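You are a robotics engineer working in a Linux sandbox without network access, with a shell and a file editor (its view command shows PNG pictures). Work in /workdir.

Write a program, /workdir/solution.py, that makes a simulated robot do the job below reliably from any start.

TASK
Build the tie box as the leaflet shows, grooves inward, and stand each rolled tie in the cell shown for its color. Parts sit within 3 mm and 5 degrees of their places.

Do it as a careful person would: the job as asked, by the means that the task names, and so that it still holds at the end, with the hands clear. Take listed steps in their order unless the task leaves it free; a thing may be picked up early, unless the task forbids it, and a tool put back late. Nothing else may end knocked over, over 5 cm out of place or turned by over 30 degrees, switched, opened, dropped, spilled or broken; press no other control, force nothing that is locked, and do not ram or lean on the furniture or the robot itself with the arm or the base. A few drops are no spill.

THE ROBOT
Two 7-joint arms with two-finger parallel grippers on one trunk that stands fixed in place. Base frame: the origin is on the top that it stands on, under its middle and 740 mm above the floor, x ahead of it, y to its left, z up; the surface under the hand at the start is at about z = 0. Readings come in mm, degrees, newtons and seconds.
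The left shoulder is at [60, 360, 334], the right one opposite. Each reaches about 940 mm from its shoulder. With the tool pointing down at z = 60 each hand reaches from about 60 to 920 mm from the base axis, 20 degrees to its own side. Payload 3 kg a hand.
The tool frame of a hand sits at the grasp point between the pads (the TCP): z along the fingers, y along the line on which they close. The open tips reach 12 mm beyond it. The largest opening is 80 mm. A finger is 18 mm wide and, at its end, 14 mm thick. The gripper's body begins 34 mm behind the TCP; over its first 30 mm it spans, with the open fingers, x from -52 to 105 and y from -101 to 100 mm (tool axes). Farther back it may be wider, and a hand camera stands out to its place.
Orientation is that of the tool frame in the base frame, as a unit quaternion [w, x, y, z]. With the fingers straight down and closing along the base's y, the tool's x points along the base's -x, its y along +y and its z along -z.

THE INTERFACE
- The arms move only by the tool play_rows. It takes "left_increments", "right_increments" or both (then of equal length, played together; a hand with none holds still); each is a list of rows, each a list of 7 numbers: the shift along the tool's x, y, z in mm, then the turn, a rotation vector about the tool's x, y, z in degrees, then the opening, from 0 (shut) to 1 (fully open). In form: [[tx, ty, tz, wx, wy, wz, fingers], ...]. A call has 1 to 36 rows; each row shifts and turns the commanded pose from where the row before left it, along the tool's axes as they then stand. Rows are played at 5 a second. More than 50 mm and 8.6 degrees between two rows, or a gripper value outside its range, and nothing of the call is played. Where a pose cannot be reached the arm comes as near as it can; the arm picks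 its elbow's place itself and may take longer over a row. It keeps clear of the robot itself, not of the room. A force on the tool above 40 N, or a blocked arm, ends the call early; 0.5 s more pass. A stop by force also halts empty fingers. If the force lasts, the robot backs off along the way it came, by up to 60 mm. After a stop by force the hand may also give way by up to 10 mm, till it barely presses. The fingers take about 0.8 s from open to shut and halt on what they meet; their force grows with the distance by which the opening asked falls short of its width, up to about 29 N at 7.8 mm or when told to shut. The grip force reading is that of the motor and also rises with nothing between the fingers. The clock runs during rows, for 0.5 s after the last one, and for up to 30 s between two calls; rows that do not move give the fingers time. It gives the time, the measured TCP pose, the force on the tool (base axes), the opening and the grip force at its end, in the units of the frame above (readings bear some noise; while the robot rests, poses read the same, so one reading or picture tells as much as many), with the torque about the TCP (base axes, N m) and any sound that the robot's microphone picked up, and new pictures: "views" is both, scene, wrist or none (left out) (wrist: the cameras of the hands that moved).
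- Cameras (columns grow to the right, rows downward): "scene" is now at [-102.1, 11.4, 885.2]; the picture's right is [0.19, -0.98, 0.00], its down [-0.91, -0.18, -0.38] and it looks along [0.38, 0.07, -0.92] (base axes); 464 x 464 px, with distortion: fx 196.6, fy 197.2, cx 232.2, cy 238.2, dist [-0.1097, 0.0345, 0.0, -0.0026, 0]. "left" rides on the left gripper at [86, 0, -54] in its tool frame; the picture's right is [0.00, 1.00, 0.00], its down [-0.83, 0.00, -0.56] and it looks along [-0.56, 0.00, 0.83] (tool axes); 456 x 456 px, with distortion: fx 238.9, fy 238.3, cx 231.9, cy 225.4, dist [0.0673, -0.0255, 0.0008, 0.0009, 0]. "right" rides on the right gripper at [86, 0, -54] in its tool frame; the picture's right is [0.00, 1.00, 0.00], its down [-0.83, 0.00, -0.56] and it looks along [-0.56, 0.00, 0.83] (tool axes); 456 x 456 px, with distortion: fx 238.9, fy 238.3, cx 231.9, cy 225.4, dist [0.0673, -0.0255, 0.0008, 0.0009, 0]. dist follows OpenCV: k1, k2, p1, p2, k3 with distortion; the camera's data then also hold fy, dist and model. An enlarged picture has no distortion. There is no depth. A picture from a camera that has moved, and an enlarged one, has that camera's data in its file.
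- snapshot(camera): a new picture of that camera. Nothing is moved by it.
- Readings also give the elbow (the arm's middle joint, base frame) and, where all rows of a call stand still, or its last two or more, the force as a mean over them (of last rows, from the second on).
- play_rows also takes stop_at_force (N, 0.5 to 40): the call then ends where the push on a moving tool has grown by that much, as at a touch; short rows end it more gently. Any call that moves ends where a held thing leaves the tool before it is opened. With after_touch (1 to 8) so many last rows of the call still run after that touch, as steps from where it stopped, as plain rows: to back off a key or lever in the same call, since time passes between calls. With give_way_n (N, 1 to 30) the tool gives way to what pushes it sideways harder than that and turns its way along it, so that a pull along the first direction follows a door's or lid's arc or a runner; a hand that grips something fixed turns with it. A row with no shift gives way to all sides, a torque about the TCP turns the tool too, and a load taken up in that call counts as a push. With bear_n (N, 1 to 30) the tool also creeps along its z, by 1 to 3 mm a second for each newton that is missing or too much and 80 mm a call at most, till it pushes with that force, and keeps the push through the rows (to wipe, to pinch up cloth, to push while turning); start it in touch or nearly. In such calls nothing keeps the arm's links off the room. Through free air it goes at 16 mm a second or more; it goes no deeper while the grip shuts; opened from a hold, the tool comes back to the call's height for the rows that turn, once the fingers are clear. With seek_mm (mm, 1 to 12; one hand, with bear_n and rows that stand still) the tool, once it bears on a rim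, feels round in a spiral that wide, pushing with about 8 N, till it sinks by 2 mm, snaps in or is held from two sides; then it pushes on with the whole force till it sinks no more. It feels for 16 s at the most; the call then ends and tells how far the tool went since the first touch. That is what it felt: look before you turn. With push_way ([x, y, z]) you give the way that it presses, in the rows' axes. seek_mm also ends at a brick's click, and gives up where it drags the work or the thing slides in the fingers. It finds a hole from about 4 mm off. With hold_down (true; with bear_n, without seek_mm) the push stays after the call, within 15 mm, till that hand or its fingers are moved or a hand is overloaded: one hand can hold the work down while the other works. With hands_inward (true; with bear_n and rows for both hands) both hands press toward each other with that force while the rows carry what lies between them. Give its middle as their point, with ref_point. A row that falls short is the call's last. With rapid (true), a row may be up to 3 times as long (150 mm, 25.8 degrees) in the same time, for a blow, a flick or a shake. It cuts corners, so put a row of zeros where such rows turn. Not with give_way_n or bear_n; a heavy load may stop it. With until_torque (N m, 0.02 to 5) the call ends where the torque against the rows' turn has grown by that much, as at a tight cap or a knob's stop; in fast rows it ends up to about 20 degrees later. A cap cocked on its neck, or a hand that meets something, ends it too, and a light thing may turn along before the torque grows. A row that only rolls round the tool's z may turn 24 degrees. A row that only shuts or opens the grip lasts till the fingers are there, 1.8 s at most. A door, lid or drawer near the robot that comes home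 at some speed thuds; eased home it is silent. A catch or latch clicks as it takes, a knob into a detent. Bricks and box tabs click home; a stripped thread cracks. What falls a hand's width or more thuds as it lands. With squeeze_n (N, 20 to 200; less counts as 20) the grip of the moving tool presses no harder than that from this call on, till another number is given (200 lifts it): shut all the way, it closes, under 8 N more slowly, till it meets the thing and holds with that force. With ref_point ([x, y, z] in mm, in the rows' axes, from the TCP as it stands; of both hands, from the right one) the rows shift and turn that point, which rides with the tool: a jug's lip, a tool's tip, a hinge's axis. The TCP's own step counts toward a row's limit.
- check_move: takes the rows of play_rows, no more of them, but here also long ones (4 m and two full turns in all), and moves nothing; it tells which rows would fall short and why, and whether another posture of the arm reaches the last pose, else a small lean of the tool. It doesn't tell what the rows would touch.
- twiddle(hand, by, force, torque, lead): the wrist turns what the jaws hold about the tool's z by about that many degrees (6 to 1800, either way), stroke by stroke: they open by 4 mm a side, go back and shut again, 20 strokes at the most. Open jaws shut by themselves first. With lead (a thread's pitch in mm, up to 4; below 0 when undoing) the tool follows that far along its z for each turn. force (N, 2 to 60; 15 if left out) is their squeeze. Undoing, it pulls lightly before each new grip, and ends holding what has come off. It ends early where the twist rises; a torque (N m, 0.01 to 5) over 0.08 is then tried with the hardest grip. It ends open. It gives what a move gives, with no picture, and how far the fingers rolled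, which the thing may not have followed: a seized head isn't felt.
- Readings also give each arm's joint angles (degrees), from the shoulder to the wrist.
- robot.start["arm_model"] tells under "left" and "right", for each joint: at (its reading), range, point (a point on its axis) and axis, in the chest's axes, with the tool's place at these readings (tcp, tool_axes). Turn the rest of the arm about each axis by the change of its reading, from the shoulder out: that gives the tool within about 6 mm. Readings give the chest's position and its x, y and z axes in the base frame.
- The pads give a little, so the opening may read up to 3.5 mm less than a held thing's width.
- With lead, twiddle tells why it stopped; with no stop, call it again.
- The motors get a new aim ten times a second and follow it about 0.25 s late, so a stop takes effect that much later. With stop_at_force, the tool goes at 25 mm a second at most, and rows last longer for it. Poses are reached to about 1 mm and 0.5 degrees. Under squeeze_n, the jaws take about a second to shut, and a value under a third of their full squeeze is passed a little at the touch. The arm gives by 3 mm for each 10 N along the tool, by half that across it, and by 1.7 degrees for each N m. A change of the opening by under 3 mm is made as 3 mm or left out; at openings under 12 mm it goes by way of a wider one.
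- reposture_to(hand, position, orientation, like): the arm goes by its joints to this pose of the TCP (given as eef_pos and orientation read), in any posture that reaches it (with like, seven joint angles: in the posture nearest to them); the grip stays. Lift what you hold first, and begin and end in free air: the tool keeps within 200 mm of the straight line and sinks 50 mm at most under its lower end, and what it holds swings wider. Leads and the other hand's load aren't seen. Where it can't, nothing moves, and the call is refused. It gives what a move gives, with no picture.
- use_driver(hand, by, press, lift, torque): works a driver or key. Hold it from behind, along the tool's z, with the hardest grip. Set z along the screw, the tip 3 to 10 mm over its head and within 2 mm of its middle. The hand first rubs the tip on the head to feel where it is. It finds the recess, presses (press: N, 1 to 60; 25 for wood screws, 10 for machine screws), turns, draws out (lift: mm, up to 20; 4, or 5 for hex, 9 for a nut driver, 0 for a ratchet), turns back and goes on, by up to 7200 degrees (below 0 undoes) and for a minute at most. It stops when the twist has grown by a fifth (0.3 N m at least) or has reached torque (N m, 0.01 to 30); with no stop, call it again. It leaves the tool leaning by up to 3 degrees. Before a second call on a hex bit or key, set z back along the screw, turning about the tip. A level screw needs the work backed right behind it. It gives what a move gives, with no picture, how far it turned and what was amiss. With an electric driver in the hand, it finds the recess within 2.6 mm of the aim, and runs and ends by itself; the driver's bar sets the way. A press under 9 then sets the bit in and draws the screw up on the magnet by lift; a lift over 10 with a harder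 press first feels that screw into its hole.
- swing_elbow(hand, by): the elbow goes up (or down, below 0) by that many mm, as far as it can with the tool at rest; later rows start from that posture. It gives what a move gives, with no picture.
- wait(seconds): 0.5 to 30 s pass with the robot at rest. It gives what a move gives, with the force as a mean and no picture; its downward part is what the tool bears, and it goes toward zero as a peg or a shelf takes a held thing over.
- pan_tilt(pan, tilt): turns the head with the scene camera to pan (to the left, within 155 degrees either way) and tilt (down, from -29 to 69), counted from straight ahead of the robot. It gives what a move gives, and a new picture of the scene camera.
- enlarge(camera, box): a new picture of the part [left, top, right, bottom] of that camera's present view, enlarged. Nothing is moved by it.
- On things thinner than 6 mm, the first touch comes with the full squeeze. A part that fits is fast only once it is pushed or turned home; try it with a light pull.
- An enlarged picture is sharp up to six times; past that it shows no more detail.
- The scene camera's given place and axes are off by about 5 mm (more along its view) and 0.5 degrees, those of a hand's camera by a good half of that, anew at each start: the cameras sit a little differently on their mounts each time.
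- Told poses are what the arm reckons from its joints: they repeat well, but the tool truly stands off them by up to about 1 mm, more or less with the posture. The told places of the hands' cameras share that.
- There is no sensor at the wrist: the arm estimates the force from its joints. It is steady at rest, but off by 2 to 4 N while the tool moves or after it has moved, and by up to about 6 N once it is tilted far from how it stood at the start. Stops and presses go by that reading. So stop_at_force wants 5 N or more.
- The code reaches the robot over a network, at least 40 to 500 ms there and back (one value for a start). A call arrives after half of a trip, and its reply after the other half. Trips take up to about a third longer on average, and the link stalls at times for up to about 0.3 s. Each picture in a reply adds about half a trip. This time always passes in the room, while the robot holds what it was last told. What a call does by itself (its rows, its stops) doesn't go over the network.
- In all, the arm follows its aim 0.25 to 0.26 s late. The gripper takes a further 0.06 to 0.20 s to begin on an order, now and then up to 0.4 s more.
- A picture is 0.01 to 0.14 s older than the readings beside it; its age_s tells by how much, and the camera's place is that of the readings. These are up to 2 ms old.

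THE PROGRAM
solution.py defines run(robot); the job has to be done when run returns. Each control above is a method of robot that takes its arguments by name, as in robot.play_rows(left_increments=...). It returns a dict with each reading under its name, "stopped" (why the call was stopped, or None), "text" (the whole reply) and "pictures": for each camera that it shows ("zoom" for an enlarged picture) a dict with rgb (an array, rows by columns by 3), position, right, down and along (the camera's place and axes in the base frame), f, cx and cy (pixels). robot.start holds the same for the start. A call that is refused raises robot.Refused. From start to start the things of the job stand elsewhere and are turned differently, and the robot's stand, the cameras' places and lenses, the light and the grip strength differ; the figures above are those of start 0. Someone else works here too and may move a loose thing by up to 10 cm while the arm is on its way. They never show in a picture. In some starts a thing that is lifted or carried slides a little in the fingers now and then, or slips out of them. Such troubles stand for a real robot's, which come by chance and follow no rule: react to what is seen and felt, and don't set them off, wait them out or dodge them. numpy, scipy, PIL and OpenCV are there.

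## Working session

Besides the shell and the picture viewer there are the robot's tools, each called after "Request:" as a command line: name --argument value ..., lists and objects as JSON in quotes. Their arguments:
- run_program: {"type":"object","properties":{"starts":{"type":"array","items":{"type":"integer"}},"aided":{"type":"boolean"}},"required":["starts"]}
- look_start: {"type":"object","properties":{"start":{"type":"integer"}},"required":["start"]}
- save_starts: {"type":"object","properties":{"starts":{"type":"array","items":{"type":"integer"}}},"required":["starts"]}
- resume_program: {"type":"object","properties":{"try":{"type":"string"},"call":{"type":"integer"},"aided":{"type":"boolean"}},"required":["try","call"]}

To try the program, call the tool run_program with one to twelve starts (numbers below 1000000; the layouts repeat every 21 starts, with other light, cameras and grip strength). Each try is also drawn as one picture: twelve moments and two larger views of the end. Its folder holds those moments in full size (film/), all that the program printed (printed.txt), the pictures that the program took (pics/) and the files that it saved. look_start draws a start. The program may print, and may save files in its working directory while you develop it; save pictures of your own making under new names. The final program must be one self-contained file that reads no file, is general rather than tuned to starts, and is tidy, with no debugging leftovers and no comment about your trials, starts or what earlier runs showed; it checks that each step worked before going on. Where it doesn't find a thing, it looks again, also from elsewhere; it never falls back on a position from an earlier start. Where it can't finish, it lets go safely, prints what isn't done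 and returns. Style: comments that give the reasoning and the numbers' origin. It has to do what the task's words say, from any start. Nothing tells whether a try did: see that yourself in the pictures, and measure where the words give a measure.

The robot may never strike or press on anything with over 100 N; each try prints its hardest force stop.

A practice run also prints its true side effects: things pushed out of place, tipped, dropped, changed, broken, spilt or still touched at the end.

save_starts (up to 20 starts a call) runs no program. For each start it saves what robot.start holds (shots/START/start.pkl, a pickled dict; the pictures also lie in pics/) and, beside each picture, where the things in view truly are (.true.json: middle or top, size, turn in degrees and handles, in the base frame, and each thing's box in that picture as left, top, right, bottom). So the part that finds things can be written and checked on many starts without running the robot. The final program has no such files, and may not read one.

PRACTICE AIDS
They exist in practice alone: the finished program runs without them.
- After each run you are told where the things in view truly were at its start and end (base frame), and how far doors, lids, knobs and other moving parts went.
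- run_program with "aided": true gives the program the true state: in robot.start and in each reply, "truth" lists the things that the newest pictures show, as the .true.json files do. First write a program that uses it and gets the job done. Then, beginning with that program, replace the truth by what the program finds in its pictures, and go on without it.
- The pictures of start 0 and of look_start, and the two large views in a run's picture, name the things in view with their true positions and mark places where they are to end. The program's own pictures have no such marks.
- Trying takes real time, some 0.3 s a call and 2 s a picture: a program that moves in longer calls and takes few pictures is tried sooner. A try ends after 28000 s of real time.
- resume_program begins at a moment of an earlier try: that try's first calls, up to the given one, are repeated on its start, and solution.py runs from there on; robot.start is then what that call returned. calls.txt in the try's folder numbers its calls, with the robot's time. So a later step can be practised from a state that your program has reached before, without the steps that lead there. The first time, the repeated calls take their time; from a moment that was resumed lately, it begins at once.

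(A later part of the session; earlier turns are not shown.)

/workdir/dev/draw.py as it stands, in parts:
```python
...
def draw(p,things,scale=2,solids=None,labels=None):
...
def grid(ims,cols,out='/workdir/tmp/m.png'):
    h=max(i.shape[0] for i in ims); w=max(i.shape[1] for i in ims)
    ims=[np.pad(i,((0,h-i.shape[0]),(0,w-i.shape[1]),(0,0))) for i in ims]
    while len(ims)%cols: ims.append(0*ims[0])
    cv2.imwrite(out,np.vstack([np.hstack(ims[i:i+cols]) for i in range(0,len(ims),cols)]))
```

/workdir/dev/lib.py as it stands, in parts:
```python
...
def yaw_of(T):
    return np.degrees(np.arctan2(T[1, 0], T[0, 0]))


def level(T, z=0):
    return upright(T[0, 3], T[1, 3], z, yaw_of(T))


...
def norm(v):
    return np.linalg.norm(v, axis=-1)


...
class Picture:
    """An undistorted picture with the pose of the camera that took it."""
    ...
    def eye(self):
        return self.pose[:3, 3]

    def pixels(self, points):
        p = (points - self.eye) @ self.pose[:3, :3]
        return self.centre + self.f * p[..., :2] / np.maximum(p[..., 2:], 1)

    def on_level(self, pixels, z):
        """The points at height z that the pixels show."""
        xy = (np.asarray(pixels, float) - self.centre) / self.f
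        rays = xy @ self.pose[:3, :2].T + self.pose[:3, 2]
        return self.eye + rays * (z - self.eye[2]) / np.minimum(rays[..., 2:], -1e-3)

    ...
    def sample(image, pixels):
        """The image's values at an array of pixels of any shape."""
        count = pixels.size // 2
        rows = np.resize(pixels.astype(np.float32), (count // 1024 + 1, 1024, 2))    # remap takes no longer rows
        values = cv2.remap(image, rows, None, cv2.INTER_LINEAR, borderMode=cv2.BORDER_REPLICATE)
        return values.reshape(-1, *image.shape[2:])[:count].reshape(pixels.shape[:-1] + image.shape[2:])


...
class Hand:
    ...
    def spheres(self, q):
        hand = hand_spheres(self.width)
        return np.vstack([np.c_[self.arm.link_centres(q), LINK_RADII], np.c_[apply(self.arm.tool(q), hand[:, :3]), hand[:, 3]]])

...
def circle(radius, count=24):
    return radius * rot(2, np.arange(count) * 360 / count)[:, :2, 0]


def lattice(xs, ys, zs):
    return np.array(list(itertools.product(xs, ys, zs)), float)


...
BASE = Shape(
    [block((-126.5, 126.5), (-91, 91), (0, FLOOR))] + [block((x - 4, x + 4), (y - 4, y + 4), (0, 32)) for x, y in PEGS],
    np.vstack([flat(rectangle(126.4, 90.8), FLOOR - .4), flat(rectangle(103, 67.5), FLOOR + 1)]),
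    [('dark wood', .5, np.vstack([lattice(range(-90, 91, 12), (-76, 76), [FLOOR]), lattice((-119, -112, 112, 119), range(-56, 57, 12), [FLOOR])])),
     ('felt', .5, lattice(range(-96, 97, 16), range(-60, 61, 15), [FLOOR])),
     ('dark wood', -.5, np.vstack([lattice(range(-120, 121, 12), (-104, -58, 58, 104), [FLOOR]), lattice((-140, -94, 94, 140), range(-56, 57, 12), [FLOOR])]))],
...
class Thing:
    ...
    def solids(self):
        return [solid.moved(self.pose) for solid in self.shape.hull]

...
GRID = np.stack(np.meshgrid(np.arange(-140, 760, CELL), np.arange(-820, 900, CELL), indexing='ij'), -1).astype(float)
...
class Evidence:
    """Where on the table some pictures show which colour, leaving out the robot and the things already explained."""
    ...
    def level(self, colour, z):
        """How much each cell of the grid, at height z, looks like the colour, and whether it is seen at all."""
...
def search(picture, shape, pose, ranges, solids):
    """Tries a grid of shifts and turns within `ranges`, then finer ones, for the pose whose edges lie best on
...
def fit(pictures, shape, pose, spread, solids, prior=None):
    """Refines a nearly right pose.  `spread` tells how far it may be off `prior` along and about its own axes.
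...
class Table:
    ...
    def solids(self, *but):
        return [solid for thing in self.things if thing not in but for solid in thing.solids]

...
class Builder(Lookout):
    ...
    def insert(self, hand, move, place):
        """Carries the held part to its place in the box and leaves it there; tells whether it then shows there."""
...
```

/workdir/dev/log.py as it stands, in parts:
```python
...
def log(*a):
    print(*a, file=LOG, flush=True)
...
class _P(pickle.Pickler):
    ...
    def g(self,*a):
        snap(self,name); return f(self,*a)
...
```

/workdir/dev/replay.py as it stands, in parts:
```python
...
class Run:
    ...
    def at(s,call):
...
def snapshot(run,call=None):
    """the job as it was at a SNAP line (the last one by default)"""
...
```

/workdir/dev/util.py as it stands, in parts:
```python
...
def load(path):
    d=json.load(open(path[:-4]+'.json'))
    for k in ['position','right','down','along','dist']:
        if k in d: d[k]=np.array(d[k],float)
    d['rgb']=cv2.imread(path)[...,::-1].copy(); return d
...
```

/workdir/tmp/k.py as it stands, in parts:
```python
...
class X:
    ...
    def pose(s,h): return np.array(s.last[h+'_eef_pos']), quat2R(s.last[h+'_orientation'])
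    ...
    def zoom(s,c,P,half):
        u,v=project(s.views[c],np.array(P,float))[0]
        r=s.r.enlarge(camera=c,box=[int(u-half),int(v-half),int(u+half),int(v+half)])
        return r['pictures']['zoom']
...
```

Request:
run_program --starts '[23,25,28,30,37,38,39,40]'

```text
start 23: the program ran to its end; ended at 1378 s after 781 calls; force stops 0; side effects: none; picture: runs/030_start23/film.png
truly, at the start (base frame, mm): tie box base middle [281.0, 215.0, 16.0], turned -97.0 degrees; corner post middle [419.0, 96.0, 30.0], turned 21.0 degrees; corner post middle [44.0, 165.0, 30.0], turned 89.0 degrees; corner post middle [301.0, -216.0, 30.0], turned 149.0 degrees; corner post middle [405.0, -29.0, 30.0], turned -80.0 degrees; long wall middle [360.0, 601.0, 33.0], turned -34.0 degrees; long wall middle [340.0, 571.0, 33.0], turned -34.0 degrees; long divider middle [320.0, 541.0, 31.0], turned -34.0 degrees; short wall middle [300.0, 511.0, 33.0], turned -34.0 degrees; short wall middle [280.0, 481.0, 33.0], turned -34.0 degrees; cross divider middle [260.0, 451.0, 31.0], turned -34.0 degrees; cross divider middle [239.0, 422.0, 31.0], turned -34.0 degrees; red silk tie middle [234.0, -325.0, 38.0], turned 16.0 degrees; blue silk tie middle [104.0, -47.0, 38.0], turned -120.0 degrees; yellow silk tie middle [268.0, -111.0, 38.0], turned -99.0 degrees; green silk tie middle [161.0, -160.0, 38.0], turned -88.0 degrees
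truly, at the end (base frame, mm): tie box base middle [298.0, 177.0, 16.0], turned -97.0 degrees; corner post middle [212.0, 77.0, 48.0], turned -7.0 degrees; corner post middle [384.0, 276.0, 48.0], turned 173.0 degrees; corner post middle [358.0, 60.0, 48.0], turned 83.0 degrees; corner post middle [238.0, 293.0, 48.0], turned -98.0 degrees; long wall middle [225.0, 185.0, 43.0], turned -97.0 degrees; long wall middle [371.0, 167.0, 43.0], turned 83.0 degrees; long divider middle [299.0, 176.0, 41.0], turned -97.0 degrees; short wall middle [311.0, 284.0, 43.0], turned 173.0 degrees; short wall middle [285.0, 68.0, 43.0], turned -7.0 degrees; cross divider middle [302.0, 211.0, 41.0], turned -7.0 degrees; cross divider middle [295.0, 140.0, 41.0], turned -7.0 degrees; red silk tie middle [272.0, 250.0, 56.0], turned -66.0 degrees; blue silk tie middle [262.0, 180.0, 56.0], turned -127.0 degrees; yellow silk tie middle [254.0, 109.0, 56.0], turned -76.0 degrees; green silk tie middle [341.0, 242.0, 56.0], turned -80.0 degrees
the left arm was stopped: stopped (left hand): the arm was blocked (arm near the robot's body); the commanded pose is now the measured one; looking again
The box is built and each tie stands in its cell.

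start 25: the program ran to its end; ended at 970 s after 547 calls; force stops 0; side effects: none; picture: runs/030_start25/film.png
truly, at the start (base frame, mm): tie box base middle [318.0, 212.0, 16.0], turned -88.0 degrees; corner post middle [407.0, -114.0, 30.0], turned -167.0 degrees; corner post middle [272.0, -42.0, 30.0], turned -171.0 degrees; corner post middle [213.0, -21.0, 30.0], turned -129.0 degrees; corner post middle [101.0, 155.0, 30.0], turned 9.0 degrees; long wall middle [263.0, 585.0, 33.0], turned 33.0 degrees; long wall middle [283.0, 555.0, 33.0], turned 33.0 degrees; long divider middle [302.0, 525.0, 31.0], turned 33.0 degrees; short wall middle [322.0, 494.0, 33.0], turned 33.0 degrees; short wall middle [342.0, 464.0, 33.0], turned 33.0 degrees; cross divider middle [362.0, 434.0, 31.0], turned 33.0 degrees; cross divider middle [381.0, 404.0, 31.0], turned 33.0 degrees; red silk tie middle [346.0, -48.0, 38.0], turned 69.0 degrees; blue silk tie middle [308.0, -141.0, 38.0], turned 153.0 degrees; yellow silk tie middle [539.0, 13.0, 38.0], turned -39.0 degrees; green silk tie middle [200.0, -256.0, 38.0], turned 132.0 degrees
truly, at the end (base frame, mm): tie box base middle [318.0, 212.0, 16.0], turned -88.0 degrees; corner post middle [242.0, 318.0, 48.0], turned -88.0 degrees; corner post middle [388.0, 322.0, 48.0], turned -177.0 degrees; corner post middle [395.0, 106.0, 48.0], turned 92.0 degrees; corner post middle [248.0, 101.0, 48.0], turned 1.0 degrees; long wall middle [391.0, 214.0, 43.0], turned 92.0 degrees; long wall middle [245.0, 209.0, 43.0], turned -89.0 degrees; long divider middle [318.0, 211.0, 41.0], turned -88.0 degrees; short wall middle [322.0, 103.0, 43.0], turned 2.0 degrees; short wall middle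 [316.0, 320.0, 43.0], turned -178.0 degrees; cross divider middle [320.0, 176.0, 41.0], turned 2.0 degrees; cross divider middle [266.0, 376.0, 3.0], turned -11.0 degrees; red silk tie middle [346.0, -48.0, 38.0], turned 69.0 degrees; blue silk tie middle [308.0, -141.0, 38.0], turned 153.0 degrees; yellow silk tie middle [539.0, 13.0, 38.0], turned -39.0 degrees; green silk tie middle [200.0, -256.0, 38.0], turned 132.0 degrees
the left arm was stopped: stopped (left hand): the held thing left the tool; the commanded pose is now the measured one; looking again
cannot reach the cross divider; looking again
cannot reach the cross divider; looking again
cannot reach the cross divider; looking again
cannot reach the cross divider; looking again
cannot reach the cross divider; looking again
cannot reach the cross divider; looking again
Giving up: a step keeps failing.  Not done: 1 x cross divider, 1 x green tie, 1 x purple tie, 1 x white tie, 1 x red tie, 1 x blue tie, 1 x yellow tie.

start 28: the program ran to its end; ended at 1225 s after 772 calls; force stops 1, the hardest at 96 N; side effects: none; picture: runs/030_start28/film.png
truly, at the start (base frame, mm): tie box base middle [254.0, 289.0, 16.0], turned -78.0 degrees; corner post middle [184.0, 95.0, 30.0], turned -39.0 degrees; corner post middle [184.0, 21.0, 30.0], turned 171.0 degrees; corner post middle [286.0, -144.0, 30.0], turned 84.0 degrees; corner post middle [160.0, -93.0, 30.0], turned -109.0 degrees; long wall middle [144.0, 681.0, 33.0], turned 34.0 degrees; long wall middle [164.0, 651.0, 33.0], turned 34.0 degrees; long divider middle [184.0, 622.0, 31.0], turned 34.0 degrees; short wall middle [205.0, 592.0, 33.0], turned 34.0 degrees; short wall middle [225.0, 562.0, 33.0], turned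 34.0 degrees; cross divider middle [245.0, 532.0, 31.0], turned 34.0 degrees; cross divider middle [265.0, 503.0, 31.0], turned 34.0 degrees; red silk tie middle [247.0, -31.0, 38.0], turned -110.0 degrees; blue silk tie middle [341.0, 32.0, 38.0], turned 159.0 degrees; yellow silk tie middle [424.0, -79.0, 38.0], turned 74.0 degrees; green silk tie middle [255.0, -267.0, 38.0], turned -157.0 degrees
truly, at the end (base frame, mm): tie box base middle [301.0, 206.0, 16.0], turned -79.0 degrees; corner post middle [208.0, 298.0, 48.0], turned -79.0 degrees; corner post middle [249.0, 86.0, 48.0], turned 11.0 degrees; corner post middle [352.0, 326.0, 48.0], turned -169.0 degrees; corner post middle [393.0, 113.0, 48.0], turned 101.0 degrees; long wall middle [372.0, 219.0, 43.0], turned 101.0 degrees; long wall middle [228.0, 192.0, 43.0], turned -79.0 degrees; long divider middle [300.0, 206.0, 41.0], turned -79.0 degrees; short wall middle [321.0, 99.0, 43.0], turned 11.0 degrees; short wall middle [279.0, 312.0, 43.0], turned -169.0 degrees; cross divider middle [294.0, 240.0, 41.0], turned 11.0 degrees; cross divider middle [307.0, 171.0, 41.0], turned 11.0 degrees; red silk tie middle [251.0, 270.0, 56.0], turned 126.0 degrees; blue silk tie middle [265.0, 200.0, 56.0], turned 95.0 degrees; yellow silk tie middle [279.0, 130.0, 56.0], turned -21.0 degrees; green silk tie middle [320.0, 281.0, 56.0], turned -145.0 degrees
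cannot find the rack; looking again
the left arm was stopped: stopped (left hand): the force on the tool passed its limit at 96 N (the readings are from after the stop); the commanded pose is now the measured one; looking again
The box is built and each tie stands in its cell.

start 30: the program ran to its end; ended at 396 s after 248 calls; force stops 0; side effects: none; picture: runs/030_start30/film.png
truly, at the start (base frame, mm): tie box base middle [302.0, 27.0, 16.0], turned 5.0 degrees; corner post middle [435.0, -203.0, 30.0], turned 166.0 degrees; corner post middle [348.0, -307.0, 30.0], turned 1.0 degrees; corner post middle [234.0, -122.0, 30.0], turned -108.0 degrees; long wall middle [301.0, 388.0, 33.0], turned -25.0 degrees; long wall middle [286.0, 355.0, 33.0], turned -25.0 degrees; long divider middle [271.0, 322.0, 31.0], turned -25.0 degrees; short wall middle [256.0, 290.0, 33.0], turned -25.0 degrees; short wall middle [241.0, 257.0, 33.0], turned -25.0 degrees; cross divider middle [226.0, 224.0, 31.0], turned -25.0 degrees; cross divider middle [211.0, 191.0, 31.0], turned -25.0 degrees; red silk tie middle [497.0, -274.0, 38.0], turned 8.0 degrees; blue silk tie middle [346.0, -156.0, 38.0], turned 148.0 degrees; yellow silk tie middle [280.0, -338.0, 38.0], turned 2.0 degrees; green silk tie middle [479.0, -379.0, 38.0], turned 98.0 degrees; purple silk tie middle [51.0, -164.0, 38.0], turned -15.0 degrees
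truly, at the end (base frame, mm): tie box base middle [302.0, 27.0, 16.0], turned 5.0 degrees; corner post middle [188.0, 90.0, 48.0], turned -85.0 degrees; corner post middle [416.0, -36.0, 48.0], turned 95.0 degrees; corner post middle [404.0, 109.0, 48.0], turned -175.0 degrees; corner post middle [200.0, -55.0, 48.0], turned 5.0 degrees; long wall middle [301.0, 387.0, 33.0], turned -25.0 degrees; long wall middle [286.0, 354.0, 33.0], turned -25.0 degrees; long divider middle [271.0, 322.0, 31.0], turned -25.0 degrees; short wall middle [256.0, 289.0, 33.0], turned -25.0 degrees; short wall middle [241.0, 257.0, 33.0], turned -25.0 degrees; cross divider middle [226.0, 224.0, 31.0], turned -25.0 degrees; cross divider middle [211.0, 191.0, 31.0], turned -25.0 degrees; red silk tie middle [497.0, -274.0, 38.0], turned 8.0 degrees; blue silk tie middle [346.0, -156.0, 38.0], turned 148.0 degrees; yellow silk tie middle [280.0, -338.0, 38.0], turned 2.0 degrees; green silk tie middle [479.0, -379.0, 38.0], turned 98.0 degrees
the right arm cannot go there: it found no way there; nothing moved; looking again
no room to put the long wall down; looking again
no room to put the long wall down; looking again
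no room to put the long wall down; looking again
no room to put the long wall down; looking again
no room to put the long wall down; looking again
no room to put the long wall down; looking again
Giving up: a step keeps failing.  Not done: 2 x long wall, 2 x short wall, 1 x long divider, 2 x cross divider, 1 x green tie, 1 x purple tie, 1 x white tie, 1 x red tie, 1 x blue tie, 1 x yellow tie.

start 37: the program ran to its end; ended at 1150 s after 668 calls; force stops 0; side effects: none; picture: runs/030_start37/film.png
truly, at the start (base frame, mm): tie box base middle [222.0, 293.0, 16.0], turned 89.0 degrees; corner post middle [189.0, 84.0, 30.0], turned -173.0 degrees; corner post middle [81.0, 184.0, 30.0], turned -16.0 degrees; corner post middle [349.0, -211.0, 30.0], turned 60.0 degrees; corner post middle [137.0, -161.0, 30.0], turned -132.0 degrees; long wall middle [262.0, 676.0, 33.0], turned 16.0 degrees; long wall middle [272.0, 641.0, 33.0], turned 16.0 degrees; long divider middle [282.0, 606.0, 31.0], turned 16.0 degrees; short wall middle [292.0, 572.0, 33.0], turned 16.0 degrees; short wall middle [302.0, 537.0, 33.0], turned 16.0 degrees; cross divider middle [311.0, 503.0, 31.0], turned 16.0 degrees; cross divider middle [321.0, 468.0, 31.0], turned 16.0 degrees; red silk tie middle [417.0, -91.0, 38.0], turned -95.0 degrees; blue silk tie middle [272.0, 85.0, 38.0], turned -52.0 degrees; yellow silk tie middle [227.0, -21.0, 38.0], turned -37.0 degrees; green silk tie middle [428.0, 11.0, 38.0], turned -107.0 degrees
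truly, at the end (base frame, mm): tie box base middle [311.0, 211.0, 16.0], turned 90.0 degrees; corner post middle [385.0, 318.0, 48.0], turned 180.0 degrees; corner post middle [237.0, 103.0, 48.0], turned -1.0 degrees; corner post middle [239.0, 320.0, 48.0], turned -91.0 degrees; corner post middle [384.0, 102.0, 48.0], turned 90.0 degrees; long wall middle [279.0, -201.0, 25.0], turned 0.0 degrees; long wall middle [238.0, 212.0, 43.0], turned -91.0 degrees; long divider middle [282.0, 606.0, 31.0], turned 16.0 degrees; short wall middle [292.0, 572.0, 33.0], turned 16.0 degrees; short wall middle [302.0, 537.0, 33.0], turned 16.0 degrees; cross divider middle [311.0, 503.0, 31.0], turned 16.0 degrees; cross divider middle [321.0, 468.0, 31.0], turned 16.0 degrees; red silk tie middle [417.0, -91.0, 38.0], turned -95.0 degrees; blue silk tie middle [501.0, -180.0, 38.0], turned -22.0 degrees; yellow silk tie middle [227.0, -21.0, 38.0], turned -37.0 degrees; green silk tie middle [428.0, 11.0, 38.0], turned -107.0 degrees
Giving up: no part has gone in for a long time.  Not done: 1 x long wall, 2 x short wall, 1 x long divider, 2 x cross divider, 1 x green tie, 1 x purple tie, 1 x white tie, 1 x red tie, 1 x blue tie, 1 x yellow tie.

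start 38: the program ran to its end; ended at 149 s after 127 calls; force stops 0; side effects: none; picture: runs/030_start38/film.png
truly, at the start (base frame, mm): tie box base middle [319.0, 154.0, 16.0], turned -90.0 degrees; corner post middle [187.0, -70.0, 30.0], turned 50.0 degrees; corner post middle [143.0, 26.0, 30.0], turned -178.0 degrees; corner post middle [257.0, -163.0, 30.0], turned -168.0 degrees; corner post middle [549.0, -185.0, 30.0], turned 34.0 degrees; long wall middle [362.0, 542.0, 33.0], turned -21.0 degrees; long wall middle [349.0, 508.0, 33.0], turned -21.0 degrees; long divider middle [336.0, 475.0, 31.0], turned -21.0 degrees; short wall middle [324.0, 441.0, 33.0], turned -21.0 degrees; short wall middle [311.0, 408.0, 33.0], turned -21.0 degrees; cross divider middle [298.0, 374.0, 31.0], turned -21.0 degrees; cross divider middle [285.0, 340.0, 31.0], turned -21.0 degrees; red silk tie middle [161.0, -252.0, 38.0], turned 94.0 degrees; blue silk tie middle [164.0, 92.0, 38.0], turned 31.0 degrees; yellow silk tie middle [412.0, -399.0, 38.0], turned 114.0 degrees; green silk tie middle [187.0, -378.0, 38.0], turned -2.0 degrees
truly, at the end (base frame, mm): tie box base middle [319.0, 154.0, 16.0], turned -90.0 degrees; corner post middle [187.0, -70.0, 30.0], turned 50.0 degrees; corner post middle [143.0, 26.0, 30.0], turned -178.0 degrees; corner post middle [257.0, -163.0, 30.0], turned -168.0 degrees; corner post middle [549.0, -185.0, 30.0], turned 34.0 degrees; long wall middle [362.0, 542.0, 33.0], turned -21.0 degrees; long wall middle [349.0, 508.0, 33.0], turned -21.0 degrees; long divider middle [336.0, 475.0, 31.0], turned -21.0 degrees; short wall middle [324.0, 441.0, 33.0], turned -21.0 degrees; short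 wall middle [311.0, 408.0, 33.0], turned -21.0 degrees; cross divider middle [298.0, 374.0, 31.0], turned -21.0 degrees; cross divider middle [285.0, 340.0, 31.0], turned -21.0 degrees; red silk tie middle [161.0, -252.0, 38.0], turned 94.0 degrees; blue silk tie middle [164.0, 92.0, 38.0], turned 31.0 degrees; yellow silk tie middle [412.0, -399.0, 38.0], turned 114.0 degrees; green silk tie middle [187.0, -378.0, 38.0], turned -2.0 degrees
the left camera does not see the base clearly; looking again
the left camera does not see the base clearly; looking again
the left camera does not see the base clearly; looking again
the left camera does not see the base clearly; looking again
the left camera does not see the base clearly; looking again
the left camera does not see the base clearly; looking again
Giving up: a step keeps failing.  Not done: 4 x corner post, 2 x long wall, 2 x short wall, 1 x long divider, 2 x cross divider, the ties.

start 39: the program ran to its end; ended at 1301 s after 830 calls; force stops 0; side effects: none; picture: runs/030_start39/film.png
truly, at the start (base frame, mm): tie box base middle [319.0, 204.0, 16.0], turned -99.0 degrees; corner post middle [315.0, -49.0, 30.0], turned 90.0 degrees; corner post middle [416.0, -279.0, 30.0], turned 66.0 degrees; corner post middle [173.0, 145.0, 30.0], turned -100.0 degrees; corner post middle [164.0, -240.0, 30.0], turned -146.0 degrees; long wall middle [317.0, 604.0, 33.0], turned -22.0 degrees; long wall middle [303.0, 570.0, 33.0], turned -22.0 degrees; long divider middle [289.0, 537.0, 31.0], turned -22.0 degrees; short wall middle [276.0, 504.0, 33.0], turned -22.0 degrees; short wall middle [262.0, 470.0, 33.0], turned -22.0 degrees; cross divider middle [249.0, 437.0, 31.0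], turned -22.0 degrees; cross divider middle [235.0, 404.0, 31.0], turned -22.0 degrees; red silk tie middle [232.0, -33.0, 38.0], turned -37.0 degrees; blue silk tie middle [396.0, -23.0, 38.0], turned -131.0 degrees; yellow silk tie middle [498.0, -246.0, 38.0], turned -180.0 degrees; green silk tie middle [399.0, -194.0, 38.0], turned 161.0 degrees
truly, at the end (base frame, mm): tie box base middle [319.0, 204.0, 16.0], turned -99.0 degrees; corner post middle [263.0, 323.0, 48.0], turned -99.0 degrees; corner post middle [229.0, 108.0, 48.0], turned -8.0 degrees; corner post middle [408.0, 300.0, 48.0], turned 170.0 degrees; corner post middle [374.0, 85.0, 48.0], turned 81.0 degrees; long wall middle [391.0, 193.0, 43.0], turned 81.0 degrees; long wall middle [246.0, 216.0, 43.0], turned -99.0 degrees; long divider middle [318.0, 205.0, 41.0], turned -99.0 degrees; short wall middle [301.0, 97.0, 43.0], turned -9.0 degrees; short wall middle [336.0, 312.0, 43.0], turned 171.0 degrees; cross divider middle [313.0, 169.0, 41.0], turned -9.0 degrees; cross divider middle [324.0, 239.0, 41.0], turned -9.0 degrees; red silk tie middle [295.0, 279.0, 56.0], turned -61.0 degrees; blue silk tie middle [284.0, 210.0, 56.0], turned -5.0 degrees; yellow silk tie middle [273.0, 140.0, 56.0], turned -77.0 degrees; green silk tie middle [365.0, 270.0, 56.0], turned -14.0 degrees
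the left arm was stopped: stopped in row 4 (left hand): the held thing left the tool; the commanded pose is now the measured one; looking again
the left arm was stopped: stopped in row 4 (left hand): the held thing left the tool; the commanded pose is now the measured one; looking again
the left arm was stopped: stopped in row 3 (left hand): the arm was blocked (arm near the robot's body); the commanded pose is now the measured one; looking again
the right arm was stopped: stopped (right hand): the held thing left the tool; the commanded pose is now the measured one; looking again
The box is built and each tie stands in its cell.

start 40: the program ran to its end; ended at 340 s after 218 calls; force stops 0; side effects: none; picture: runs/030_start40/film.png
truly, at the start (base frame, mm): tie box base middle [330.0, 212.0, 16.0], turned -91.0 degrees; corner post middle [59.0, -242.0, 30.0], turned 6.0 degrees; corner post middle [88.0, -40.0, 30.0], turned 161.0 degrees; corner post middle [335.0, -221.0, 30.0], turned -41.0 degrees; corner post middle [312.0, 26.0, 30.0], turned 139.0 degrees; long wall middle [286.0, 634.0, 33.0], turned 15.0 degrees; long wall middle [295.0, 599.0, 33.0], turned 15.0 degrees; long divider middle [304.0, 564.0, 31.0], turned 15.0 degrees; short wall middle [314.0, 530.0, 33.0], turned 15.0 degrees; short wall middle [323.0, 495.0, 33.0], turned 15.0 degrees; cross divider middle [333.0, 460.0, 31.0], turned 15.0 degrees; cross divider middle [342.0, 425.0, 31.0], turned 15.0 degrees; red silk tie middle [353.0, -97.0, 38.0], turned 73.0 degrees; blue silk tie middle [160.0, 277.0, 38.0], turned -111.0 degrees; yellow silk tie middle [571.0, -195.0, 38.0], turned -172.0 degrees; green silk tie middle [433.0, 26.0, 38.0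], turned 19.0 degrees
truly, at the end (base frame, mm): tie box base middle [330.0, 212.0, 16.0], turned -92.0 degrees; corner post middle [59.0, -242.0, 30.0], turned 6.0 degrees; corner post middle [405.0, 318.0, 48.0], turned 178.0 degrees; corner post middle [400.0, 101.0, 48.0], turned 88.0 degrees; corner post middle [254.0, 105.0, 48.0], turned -1.0 degrees; long wall middle [286.0, 634.0, 33.0], turned 15.0 degrees; long wall middle [295.0, 599.0, 33.0], turned 15.0 degrees; long divider middle [304.0, 564.0, 31.0], turned 15.0 degrees; short wall middle [314.0, 530.0, 33.0], turned 15.0 degrees; short wall middle [323.0, 495.0, 33.0], turned 15.0 degrees; cross divider middle [333.0, 460.0, 31.0], turned 15.0 degrees; cross divider middle [342.0, 425.0, 31.0], turned 15.0 degrees; red silk tie middle [353.0, -97.0, 38.0], turned 73.0 degrees; blue silk tie middle [160.0, 277.0, 38.0], turned -111.0 degrees; yellow silk tie middle [571.0, -195.0, 38.0], turned -172.0 degrees; green silk tie middle [433.0, 26.0, 38.0], turned 19.0 degrees
the right arm cannot go there: it found no way there; nothing moved; looking again
the right arm cannot go there: it found no way there; nothing moved; looking again
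the right arm cannot go there; looking again
the right arm cannot go there; looking again
the right arm cannot go there; looking again
the right arm cannot go there; looking again
Giving up: a step keeps failing.  Not done: 1 x corner post, 2 x long wall, 2 x short wall, 1 x long divider, 2 x cross divider, 1 x green tie, 1 x purple tie, 1 x white tie, 1 x red tie, 1 x blue tie, 1 x yellow tie.
```

```bash
cd /workdir
grep -n "96 N" runs/030_start28/log.txt | head -1; sed -n 1,75p runs/030_start28/log.txt | grep -v -E "^  File|^    |^TROUBLE|^$" | sed -E 's/T \[.*w / w/; s/(left|right) joints.*//' | cut -c1-125 | awk '/96 N/{print; exit} {print}' | tail -32
```

```text
520:#381 t627 rep l [556. 435. 334.] [ 30.   9.  -6. 108.  16.  61. -69.] OFF 34.4 stopped (left hand): the force on the tool passed its limit at 96 N (the readings are from after the stop); the commanded pose is now the measured one
<run_path>.Trouble: cannot find the rack
SNAP 45 free_hands
#48 t72 rep r [494.  -5. 387.] [ 25.  -6.   7. 121.  31.  57.  39.]  
#49 t74 rep r [ 423. -392.  454.] [ -5. -36.  -0. 135.  -0.  80.   0.]  
#51 t79 rep l [274. 696. 443.] [-54. -28.  -3. 130.  -1.  80.   1.]  
#52 t81 rep l [423. 392. 454.] [ -5. -36.  -0. 135.  -0.  80.  -0.]  
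#54 pic scene [0, 0, 464, 464]
#55 pic scene [235, 171, 463, 399]
#56 pic scene [147, 137, 353, 343]
#57 pic scene [57, 105, 254, 302]
#58 t88 rep l [309. 258. 187.] [ 22. -23.   2. 164.  -2.  60.  -5.]  
#60 pic left [33, 0, 430, 397]
#61 t93 rep l [318. 396. 147.] [-39.  -5.  15. 157.  28.  69.  16.]  
#63 pic left [42, 0, 431, 389]
#64 t97 rep l [256. 164. 147.] [  5.  -2.  54. 153. -21.  70. -17.] OFF 6.0 
#66 pic left [77, 17, 414, 354]
#67 t102 rep l [332. 233. 171.] [ 34.  -7.  -6. 152.  -6.  67. -53.]  
#69 pic left [86, 0, 424, 338]
CAL left [ 1.34  2.07  2.32  0.02 -0.15  0.06] base [253.43 289.18  -0.1 ] -78.5 px 0.086 1950 own [0.2  0.12 0.16 0.04 0.04 
#70 t107 rep l [401. 483. 244.] [-13. -12.  -5. 143.  -4.  72. -35.]  
#71 t110 rep l [233. 729. 330.] [-63. -16.  -1. 134.  -2.  76. -18.]  
#72 t112 rep l [-88. 766. 426.] [-107.  -20.   -3.  125.   -1.   80.    1.] OFF 3.4 
#74 t115 rep r [508. -64. 368.] [ 28.  -3.   1. 118.  14.  66.  38.] OFF 2.7 
#75 t118 rep r [306. 259. 187.] [ 65.  29.  -1. 100.  28.  52.  76.]  
#77 pic right [40, 0, 427, 387]
#78 t122 rep r [215. 204. 171.] [ 99.  18. -16. 136.  45.  -6. 103.]  
#80 pic right [57, 0, 380, 323]
#81 t126 rep r [261. 212. 153.] [ 80.  20.  -7. 126.  48.  16.  65.] OFF 2.1 
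#82 t128 rep r [308. 213. 171.] [ 57.  22.   6. 118.  49.  37.  28.]  
#84 pic right [0, 0, 363, 363]
#85 t131 rep r [322. 268. 177.] [58. 34.  3. 96. 39. 56. 65.]  
#86 t133 rep r [347. 280. 171.] [ 56.  46.   3.  74.  28.  76. 103.]  
```

```bash
cd /workdir && grep -E "^rack|pic scene" runs/030_start28/log.txt | head -12 | cut -c1-100; sed -n 511,528p runs/030_start28/log.txt | grep -v -E "^  File|^    |^TROUBLE|^$" | sed -E 's/T \[.*w / w/; s/(left|right) joints.*//' | cut -c1-135; awk '/^=====/{h=$0} /96 N/{print h; exit}' runs/030_start28/log.txt; grep SNAP runs/030_start28/log.txt | awk '$2<382' | tail -1
```

```text
#8 pic scene [0, 0, 464, 464]
#9 pic scene [233, 172, 463, 402]
#10 pic scene [147, 138, 354, 345]
#11 pic scene [57, 105, 255, 303]
rack 0.11981566820276497 [33.64 21.03  0.   -0.   -0.    5.59]
#54 pic scene [0, 0, 464, 464]
#55 pic scene [235, 171, 463, 399]
#56 pic scene [147, 137, 353, 343]
#57 pic scene [57, 105, 254, 302]
rack 0.9831302717900656 [ 2.89  3.46  0.    0.    0.   -1.97]
#98 pic scene [236, 150, 313, 227]
#99 pic scene [235, 171, 463, 399]
#375 t616 rows l 2 [ 487.5 -192.7   40.8] F [-1.2 -1.6  0.3]  wa turn about the tool's z of: [160.0, -220.0] 
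#376 t618 rows l 4 [ 486.9 -192.9  103.4] F [-1.2 -0.3  0. ]  wa turn about the tool's z of: [160.0, -220.0] 
#377 pic left [121, 102, 342, 323]
  locate short wall 0.90 True [ 460.1  -239.43] [ 0.59  0.87 -0.08]
SNAP 377 advance
===== short wall right 20 lean 0 [19.5  0.  40. ] [-108.5    0. ]
#378 t623 rows r 2 [ 423.4 -392.   453.9] F [ 0.8 -2.2 -0.3]  wa turn about the tool's z of: [170.0, -270.0] 
#379 t625 rep l [ 487. -193.  333.] [ 45.  24.   4.  87.  14.  64. -76.] OFF 3.8 
#380 t626 rep l [585.  31. 333.] [ 32.  11.  -4. 106.  16.  61. -72.] OFF 2.1 
#381 t627 rep l [556. 435. 334.] [ 30.   9.  -6. 108.  16.  61. -69.] OFF 34.4 stopped (left hand): the force on the tool passed its li
<run_path>.Trouble: the left arm was stopped: stopped (left hand): the force on the tool passed its limit at 96 N (the readings are fro
===== short wall right 20 lean 0 [19.5  0.  40. ] [-108.5    0. ]
SNAP 381 free_hands
```

```bash
cd /workdir && grep -E "^ *38[0-2]\b" runs/030_start28/calls.txt | cut -c1-260; cat > tmp/t4.py <<'E'
import sys; sys.path.insert(0,'dev')
from replay import *
j=snapshot('030_start28',381); h=j.hands[0]
print(h.pose.round(2),h.q,h.force); print([(t.name,t.pose[:3,3].round(),round(yaw_of(t.pose))) for t in j.things if t.name in('leaflet','spray can')], GRID[j.on_table].max(0))
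S=h.spheres(h.q); print('max x',(S[:,0]+S[:,3]).max(),'min z',(S[9:,2]-S[9:,3]).min())
r=Run('030_start28'); p=r.at(54)[2]; im=p.rgb.astype(np.uint8)[...,::-1].copy(); im=cv2.resize(im,None,fx=2,fy=2,interpolation=cv2.INTER_CUBIC)
for s in S[9:]:
    u=p.pixels(s[:3])*2; cv2.circle(im,tuple(u.astype(int)),int(2*s[3]*p.f/norm(s[:3]-p.eye)),(0,0,255),1)
cv2.imwrite('tmp/m.png',im[60:700,100:860])
E
OMP_NUM_THREADS=1 python tmp/t4.py
```

```text
380 626.1 s reposture_to
381 627.3 s reposture_to
382 628.8 s wait
[[ -0.07   1.    -0.04 597.1 ]
 [  0.97   0.06  -0.22  74.8 ]
 [ -0.22  -0.06  -0.97 335.1 ]
 [  0.     0.     0.     1.  ]] [ 30.    8.6  -5.6 108.2  15.5  61.  -69.1] [-5.8 -1.6  0.1]
[('spray can', array([ 572., -340.,    0.]), 0), ('leaflet', array([432., 176.,   0.]), -86)] [752. 608.]
max x 702.3761663962944 min z 322.27946674915137
```

View /workdir/tmp/m.png

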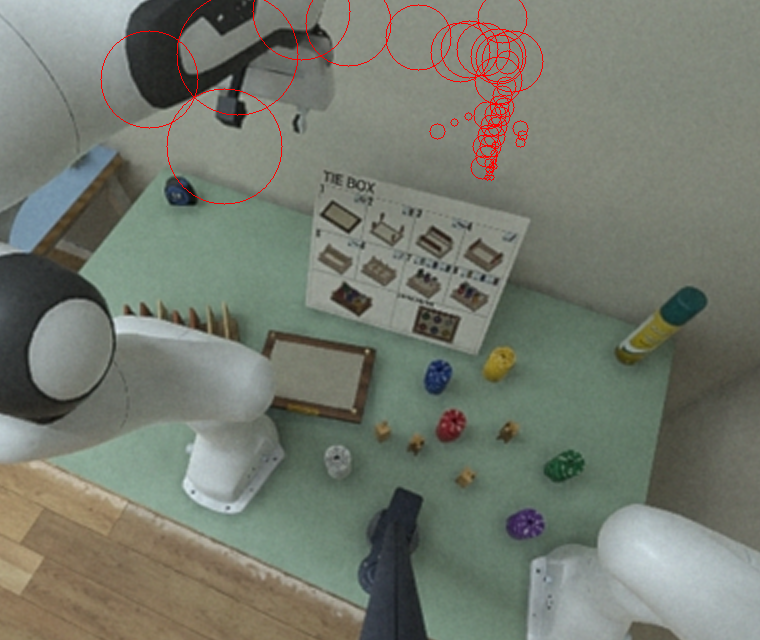

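```bash
cd /workdir && ls shots | wc -l; cat > tmp/t5.py <<'E'
import sys; sys.path.insert(0,'dev')
from replay import *
seen=set()
for d in sorted(glob.glob('runs/0[0-3]*_start*'))[::-1]:
    s=int(d.split('start')[1])
    if s in seen: continue
    try:
        fs=sorted(glob.glob(d+'/pics/*zoom.png'),key=lambda f:int(f.split('/')[-1].split('_')[0])); p=Picture(load(fs[0]))
    except Exception as e: continue
    if p.f>260 or p.eye[2]<700: continue
    seen.add(s)
    ev=Evidence([p]); lv=ev.level('table',0)[0]; green=cv2.blur(lv,(9,9))>.8
    xs, ys = GRID[green.sum(1) > 25, 0, 0], GRID[0, green.sum(0) > 25, 1]
    print(f'{s}(L{s%21}) {xs[0]:.0f} {xs[-1]:.0f} d{xs[-1]-xs[0]:.0f} | {ys[0]:.0f} {ys[-1]:.0f} w{ys[-1]-ys[0]:.0f}',end=';  ')
E
OMP_NUM_THREADS=1 python tmp/t5.py
```

```text
20
40(L19) -76 736 d812 | -476 896 w1372;  39(L18) -72 756 d828 | -480 896 w1376;  38(L17) -96 704 d800 | -588 780 w1368;  37(L16) -120 676 d796 | -432 896 w1328;  30(L9) -72 744 d816 | -692 696 w1388;  28(L7) -140 756 d896 | -780 896 w1676;  25(L4) -68 756 d824 | -488 896 w1384;  23(L2) -84 704 d788 | -464 896 w1360;  35(L14) -140 684 d824 | -488 896 w1384;  32(L11) -72 736 d808 | -500 876 w1376;  29(L8) -140 756 d896 | -820 896 w1716;  22(L1) -84 728 d812 | -572 804 w1376;  34(L13) -76 720 d796 | -596 772 w1368;  31(L10) -76 736 d812 | -480 896 w1376;  27(L6) -76 756 d832 | -476 896 w1372;  26(L5) -88 712 d800 | -792 584 w1376;  5(L5) -72 740 d812 | -792 592 w1384;  3(L3) -72 728 d800 | -480 896 w1376;  10(L10) -72 736 d808 | -476 896 w1372;  0(L0) -76 756 d832 | -536 868 w1404;  36(L15) -72 728 d800 | -480 896 w1376;  33(L12) -76 736 d812 | -592 796 w1388;  24(L3) -80 720 d800 | -484 896 w1380;  21(L0) -72 732 d804 | -532 848 w1380;  9(L9) -84 724 d808 | -684 692 w1376;  7(L7) -124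 680 d804 | -424 896 w1320;  4(L4) -72 724 d796 | -484 896 w1380;  2(L2) -72 744 d816 | -484 896 w1380;  17(L17) -96 720 d816 | -576 808 w1384;  16(L16) -140 680 d820 | -432 896 w1328;  
```

```bash
cd /workdir && cat > tmp/t6.py <<'E'
import sys; sys.path.insert(0,'dev')
from replay import *
def first(d):
    fs=sorted(glob.glob(d+'/pics/*zoom.png'),key=lambda f:int(f.split('/')[-1].split('_')[0])); return Picture(load(fs[0]))
if __name__=='__main__':
  ims=[]
  G=np.stack(np.meshgrid(np.arange(900,-260,-5),np.arange(1100,-900,-5),indexing='ij'),-1).astype(float)
  for d in ('030_start28','029_start29','029_start35','030_start40','030_start25','030_start38'):
    p=first('runs/'+d); im=p.sample(p.rgb,p.pixels(np.dstack([G,0*G[...,0]]))).astype(np.uint8)[...,::-1].copy()
    for x in (-100,700): im[(900-x)//5,::4]=(0,0,255)
    ims.append(im)
  grid(ims,3)
E
OMP_NUM_THREADS=1 python tmp/t6.py
```

```text
(no output)
```

View /workdir/tmp/m.png

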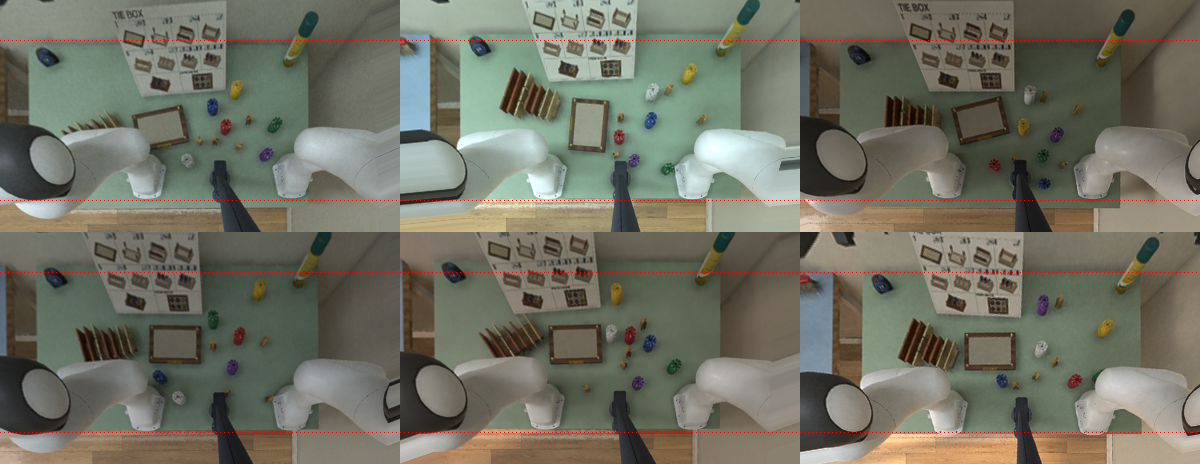

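```bash
cd /workdir && cat > tmp/t7.py <<'E'
import sys; sys.path.insert(0,'dev'); sys.path.insert(0,'tmp')
from replay import *
def raw(p):
    l=np.log(cv2.GaussianBlur(p.rgb,(0,0),1)+3); return np.dstack([l[...,0]-l[...,1],l[...,2]-l[...,1],l.mean(-1)])[::4,::4]
def geo(p):
    t=raw(p); g=p.on_level(lattice(*[4*np.arange(len(t))]*2,[0])[:,1::-1],0); t=t.reshape(-1,3)
    m=(g[:,0]>0)&(g[:,0]<650)&(g[:,1]>-400)&(g[:,1]<550); t=t[m]
    if len(t)<300: return None
    gr=-(t[:,0]+t[:,1]); c=t[:,:2][(t[:,0]<-.04)&(t[:,0]>-.4)&(t[:,1]<-.03)&(t[:,1]>-.35)]
    if len(c)<.3*len(t): return None
    return np.median(c,0)
def old(p):
    t=raw(p); m=norm(t[...,:2]-(-.14,-.16))<.13; return np.median(t[m],0)[:2] if m.mean()>.02 else None
for run in ('030_start28','029_start29','030_start38','030_start40','030_start25','029_start35','030_start37','030_start30'):
    r=Run(run); out={}
    for c in list(r.st)[:60]:
        p=Picture(load(r.st[c]['file'])); a,b=geo(p),old(p)
        if a is not None and b is not None: out.setdefault(r.st[c]['hand'],[]).append(np.r_[a,norm(a-b)])
    print(run[-2:],*[f"{str(k)[0]} {np.median(v,0)[:2].round(2)} sd{np.std(v,0)[:2].max():.3f} old{np.max(v,0)[2]:.2f} |" for k,v in out.items()])
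E
OMP_NUM_THREADS=1 python tmp/t7.py; grep -v -E "^  File|^    |^TROUBLE|^$" runs/030_start38/log.txt | sed -n 8,30p | cut -c1-110
```

```text
28 N [-0.18 -0.14] sd0.003 old0.13 | l [-0.14 -0.16] sd0.016 old0.01 | r [-0.15 -0.15] sd0.007 old0.01 |
29 N [-0.22 -0.14] sd0.007 old0.14 | l [-0.14 -0.2 ] sd0.009 old0.02 | r [-0.11 -0.2 ] sd0.009 old0.01 |
38 N [-0.11 -0.16] sd0.002 old0.01 | l [-0.12 -0.15] sd0.004 old0.00 |
40 N [-0.14 -0.14] sd0.004 old0.01 | l [-0.13 -0.13] sd0.010 old0.01 | r [-0.16 -0.11] sd0.010 old0.01 |
25 N [-0.09 -0.18] sd0.005 old0.02 | l [-0.1 -0.2] sd0.013 old0.01 | r [-0.09 -0.18] sd0.010 old0.01 |
35 N [-0.08 -0.21] sd0.004 old0.02 | r [-0.07 -0.23] sd0.014 old0.04 |
37 N [-0.15 -0.15] sd0.004 old0.01 | l [-0.12 -0.18] sd0.016 old0.01 | r [-0.14 -0.16] sd0.010 old0.01 |
30 N [-0.07 -0.2 ] sd0.004 old0.01 | l [-0.13 -0.17] sd0.008 old0.02 | r [-0.11 -0.21] sd0.019 old0.02 |
#10 pic scene [42, 168, 215, 341]
#11 t14 rep l [361. 148. 187.] [ 27.  -7.   4. 148.  13.  58.  22.]  
#13 pic left [50, 0, 404, 354]
#14 t17 rep l [362. 256. 147.] [ 26.  -4. -25. 156.  43.  61.  28.] OFF 5.3 
#16 pic left [49, 4, 425, 380]
#17 t21 rep l [362.  40. 147.] [ 54.  24.  -5. 114.  -6.  86.  -8.]  
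#19 pic left [35, 5, 407, 377]
#20 t24 rep l [238.  40. 147.] [ 44.   9.  31. 141. -36.  72. -20.]  
#22 pic left [53, 6, 428, 381]
<run_path>.Trouble: the left camera does not see the base clearly
SNAP 22 free_hands
#25 t31 rep l [423. 392. 454.] [ -5. -36.   0. 135.  -0.  80.  -0.]  
#27 pic scene [0, 0, 464, 464]
#28 pic scene [254, 195, 432, 373]
#29 pic scene [136, 184, 307, 355]
#30 pic scene [42, 168, 215, 341]
#31 t37 rep l [361. 148. 187.] [ 28.  -7.   4. 148.  13.  57.  22.]  
#33 pic left [50, 0, 407, 357]
#34 t40 rep l [362. 256. 147.] [ 27.  -4. -26. 156.  44.  61.  28.] OFF 4.3 
#36 pic left [51, 4, 427, 380]
#37 t43 rep l [362.  40. 147.] [ 54.  24.  -5. 114.  -6.  86.  -8.]  
#39 pic left [35, 6, 406, 377]
#40 t46 rep l [238.  40. 147.] [ 44.   9.  31. 140. -36.  72. -20.]  
```

```bash
cd /workdir && cat > tmp/t8.py <<'E'
import sys; sys.path.insert(0,'dev')
from replay import *
r=Run('030_start38'); ims=[]
for c in (13,16,19,22):
    j,h,p=r.at(c); solids=j.solids(j.base)
    pose = search(p, BASE, j.base.pose, (16, 16, 0, 0, 0, 3), solids)[1]; a=pose
    pose = search(p, BASE, pose, (8, 8, 10, 0, 0, 1), solids)[1]
    pose, share, length = fit([p], BASE, pose, (9, 9, 6, 1, 1, 3), solids); print(j.base.pose[:2,3],yaw_of(j.base.pose),a[:3,3].round(),pose[:3,3].round(1),round(yaw_of(pose),1),round(share,2),length)
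    j.base.pose=pose; ims.append(draw(p,[j.base],.62))
grid(ims,4)
E
OMP_NUM_THREADS=1 python tmp/t8.py
```

```text
[300. 148.] -88.0 [298. 155.   0.] [298.  155.3   0.5] -89.5 0.64 1324
[300. 148.] -88.0 [297. 157.   0.] [296.6 156.6  -0.7] -89.5 0.64 1188
[300. 148.] -88.0 [299. 153.   0.] [297.9 152.6  -0.3] -89.6 0.64 1180
[300. 148.] -88.0 [319. 152.   0.] [318.4 152.    0.1] -89.6 0.98 1792
```

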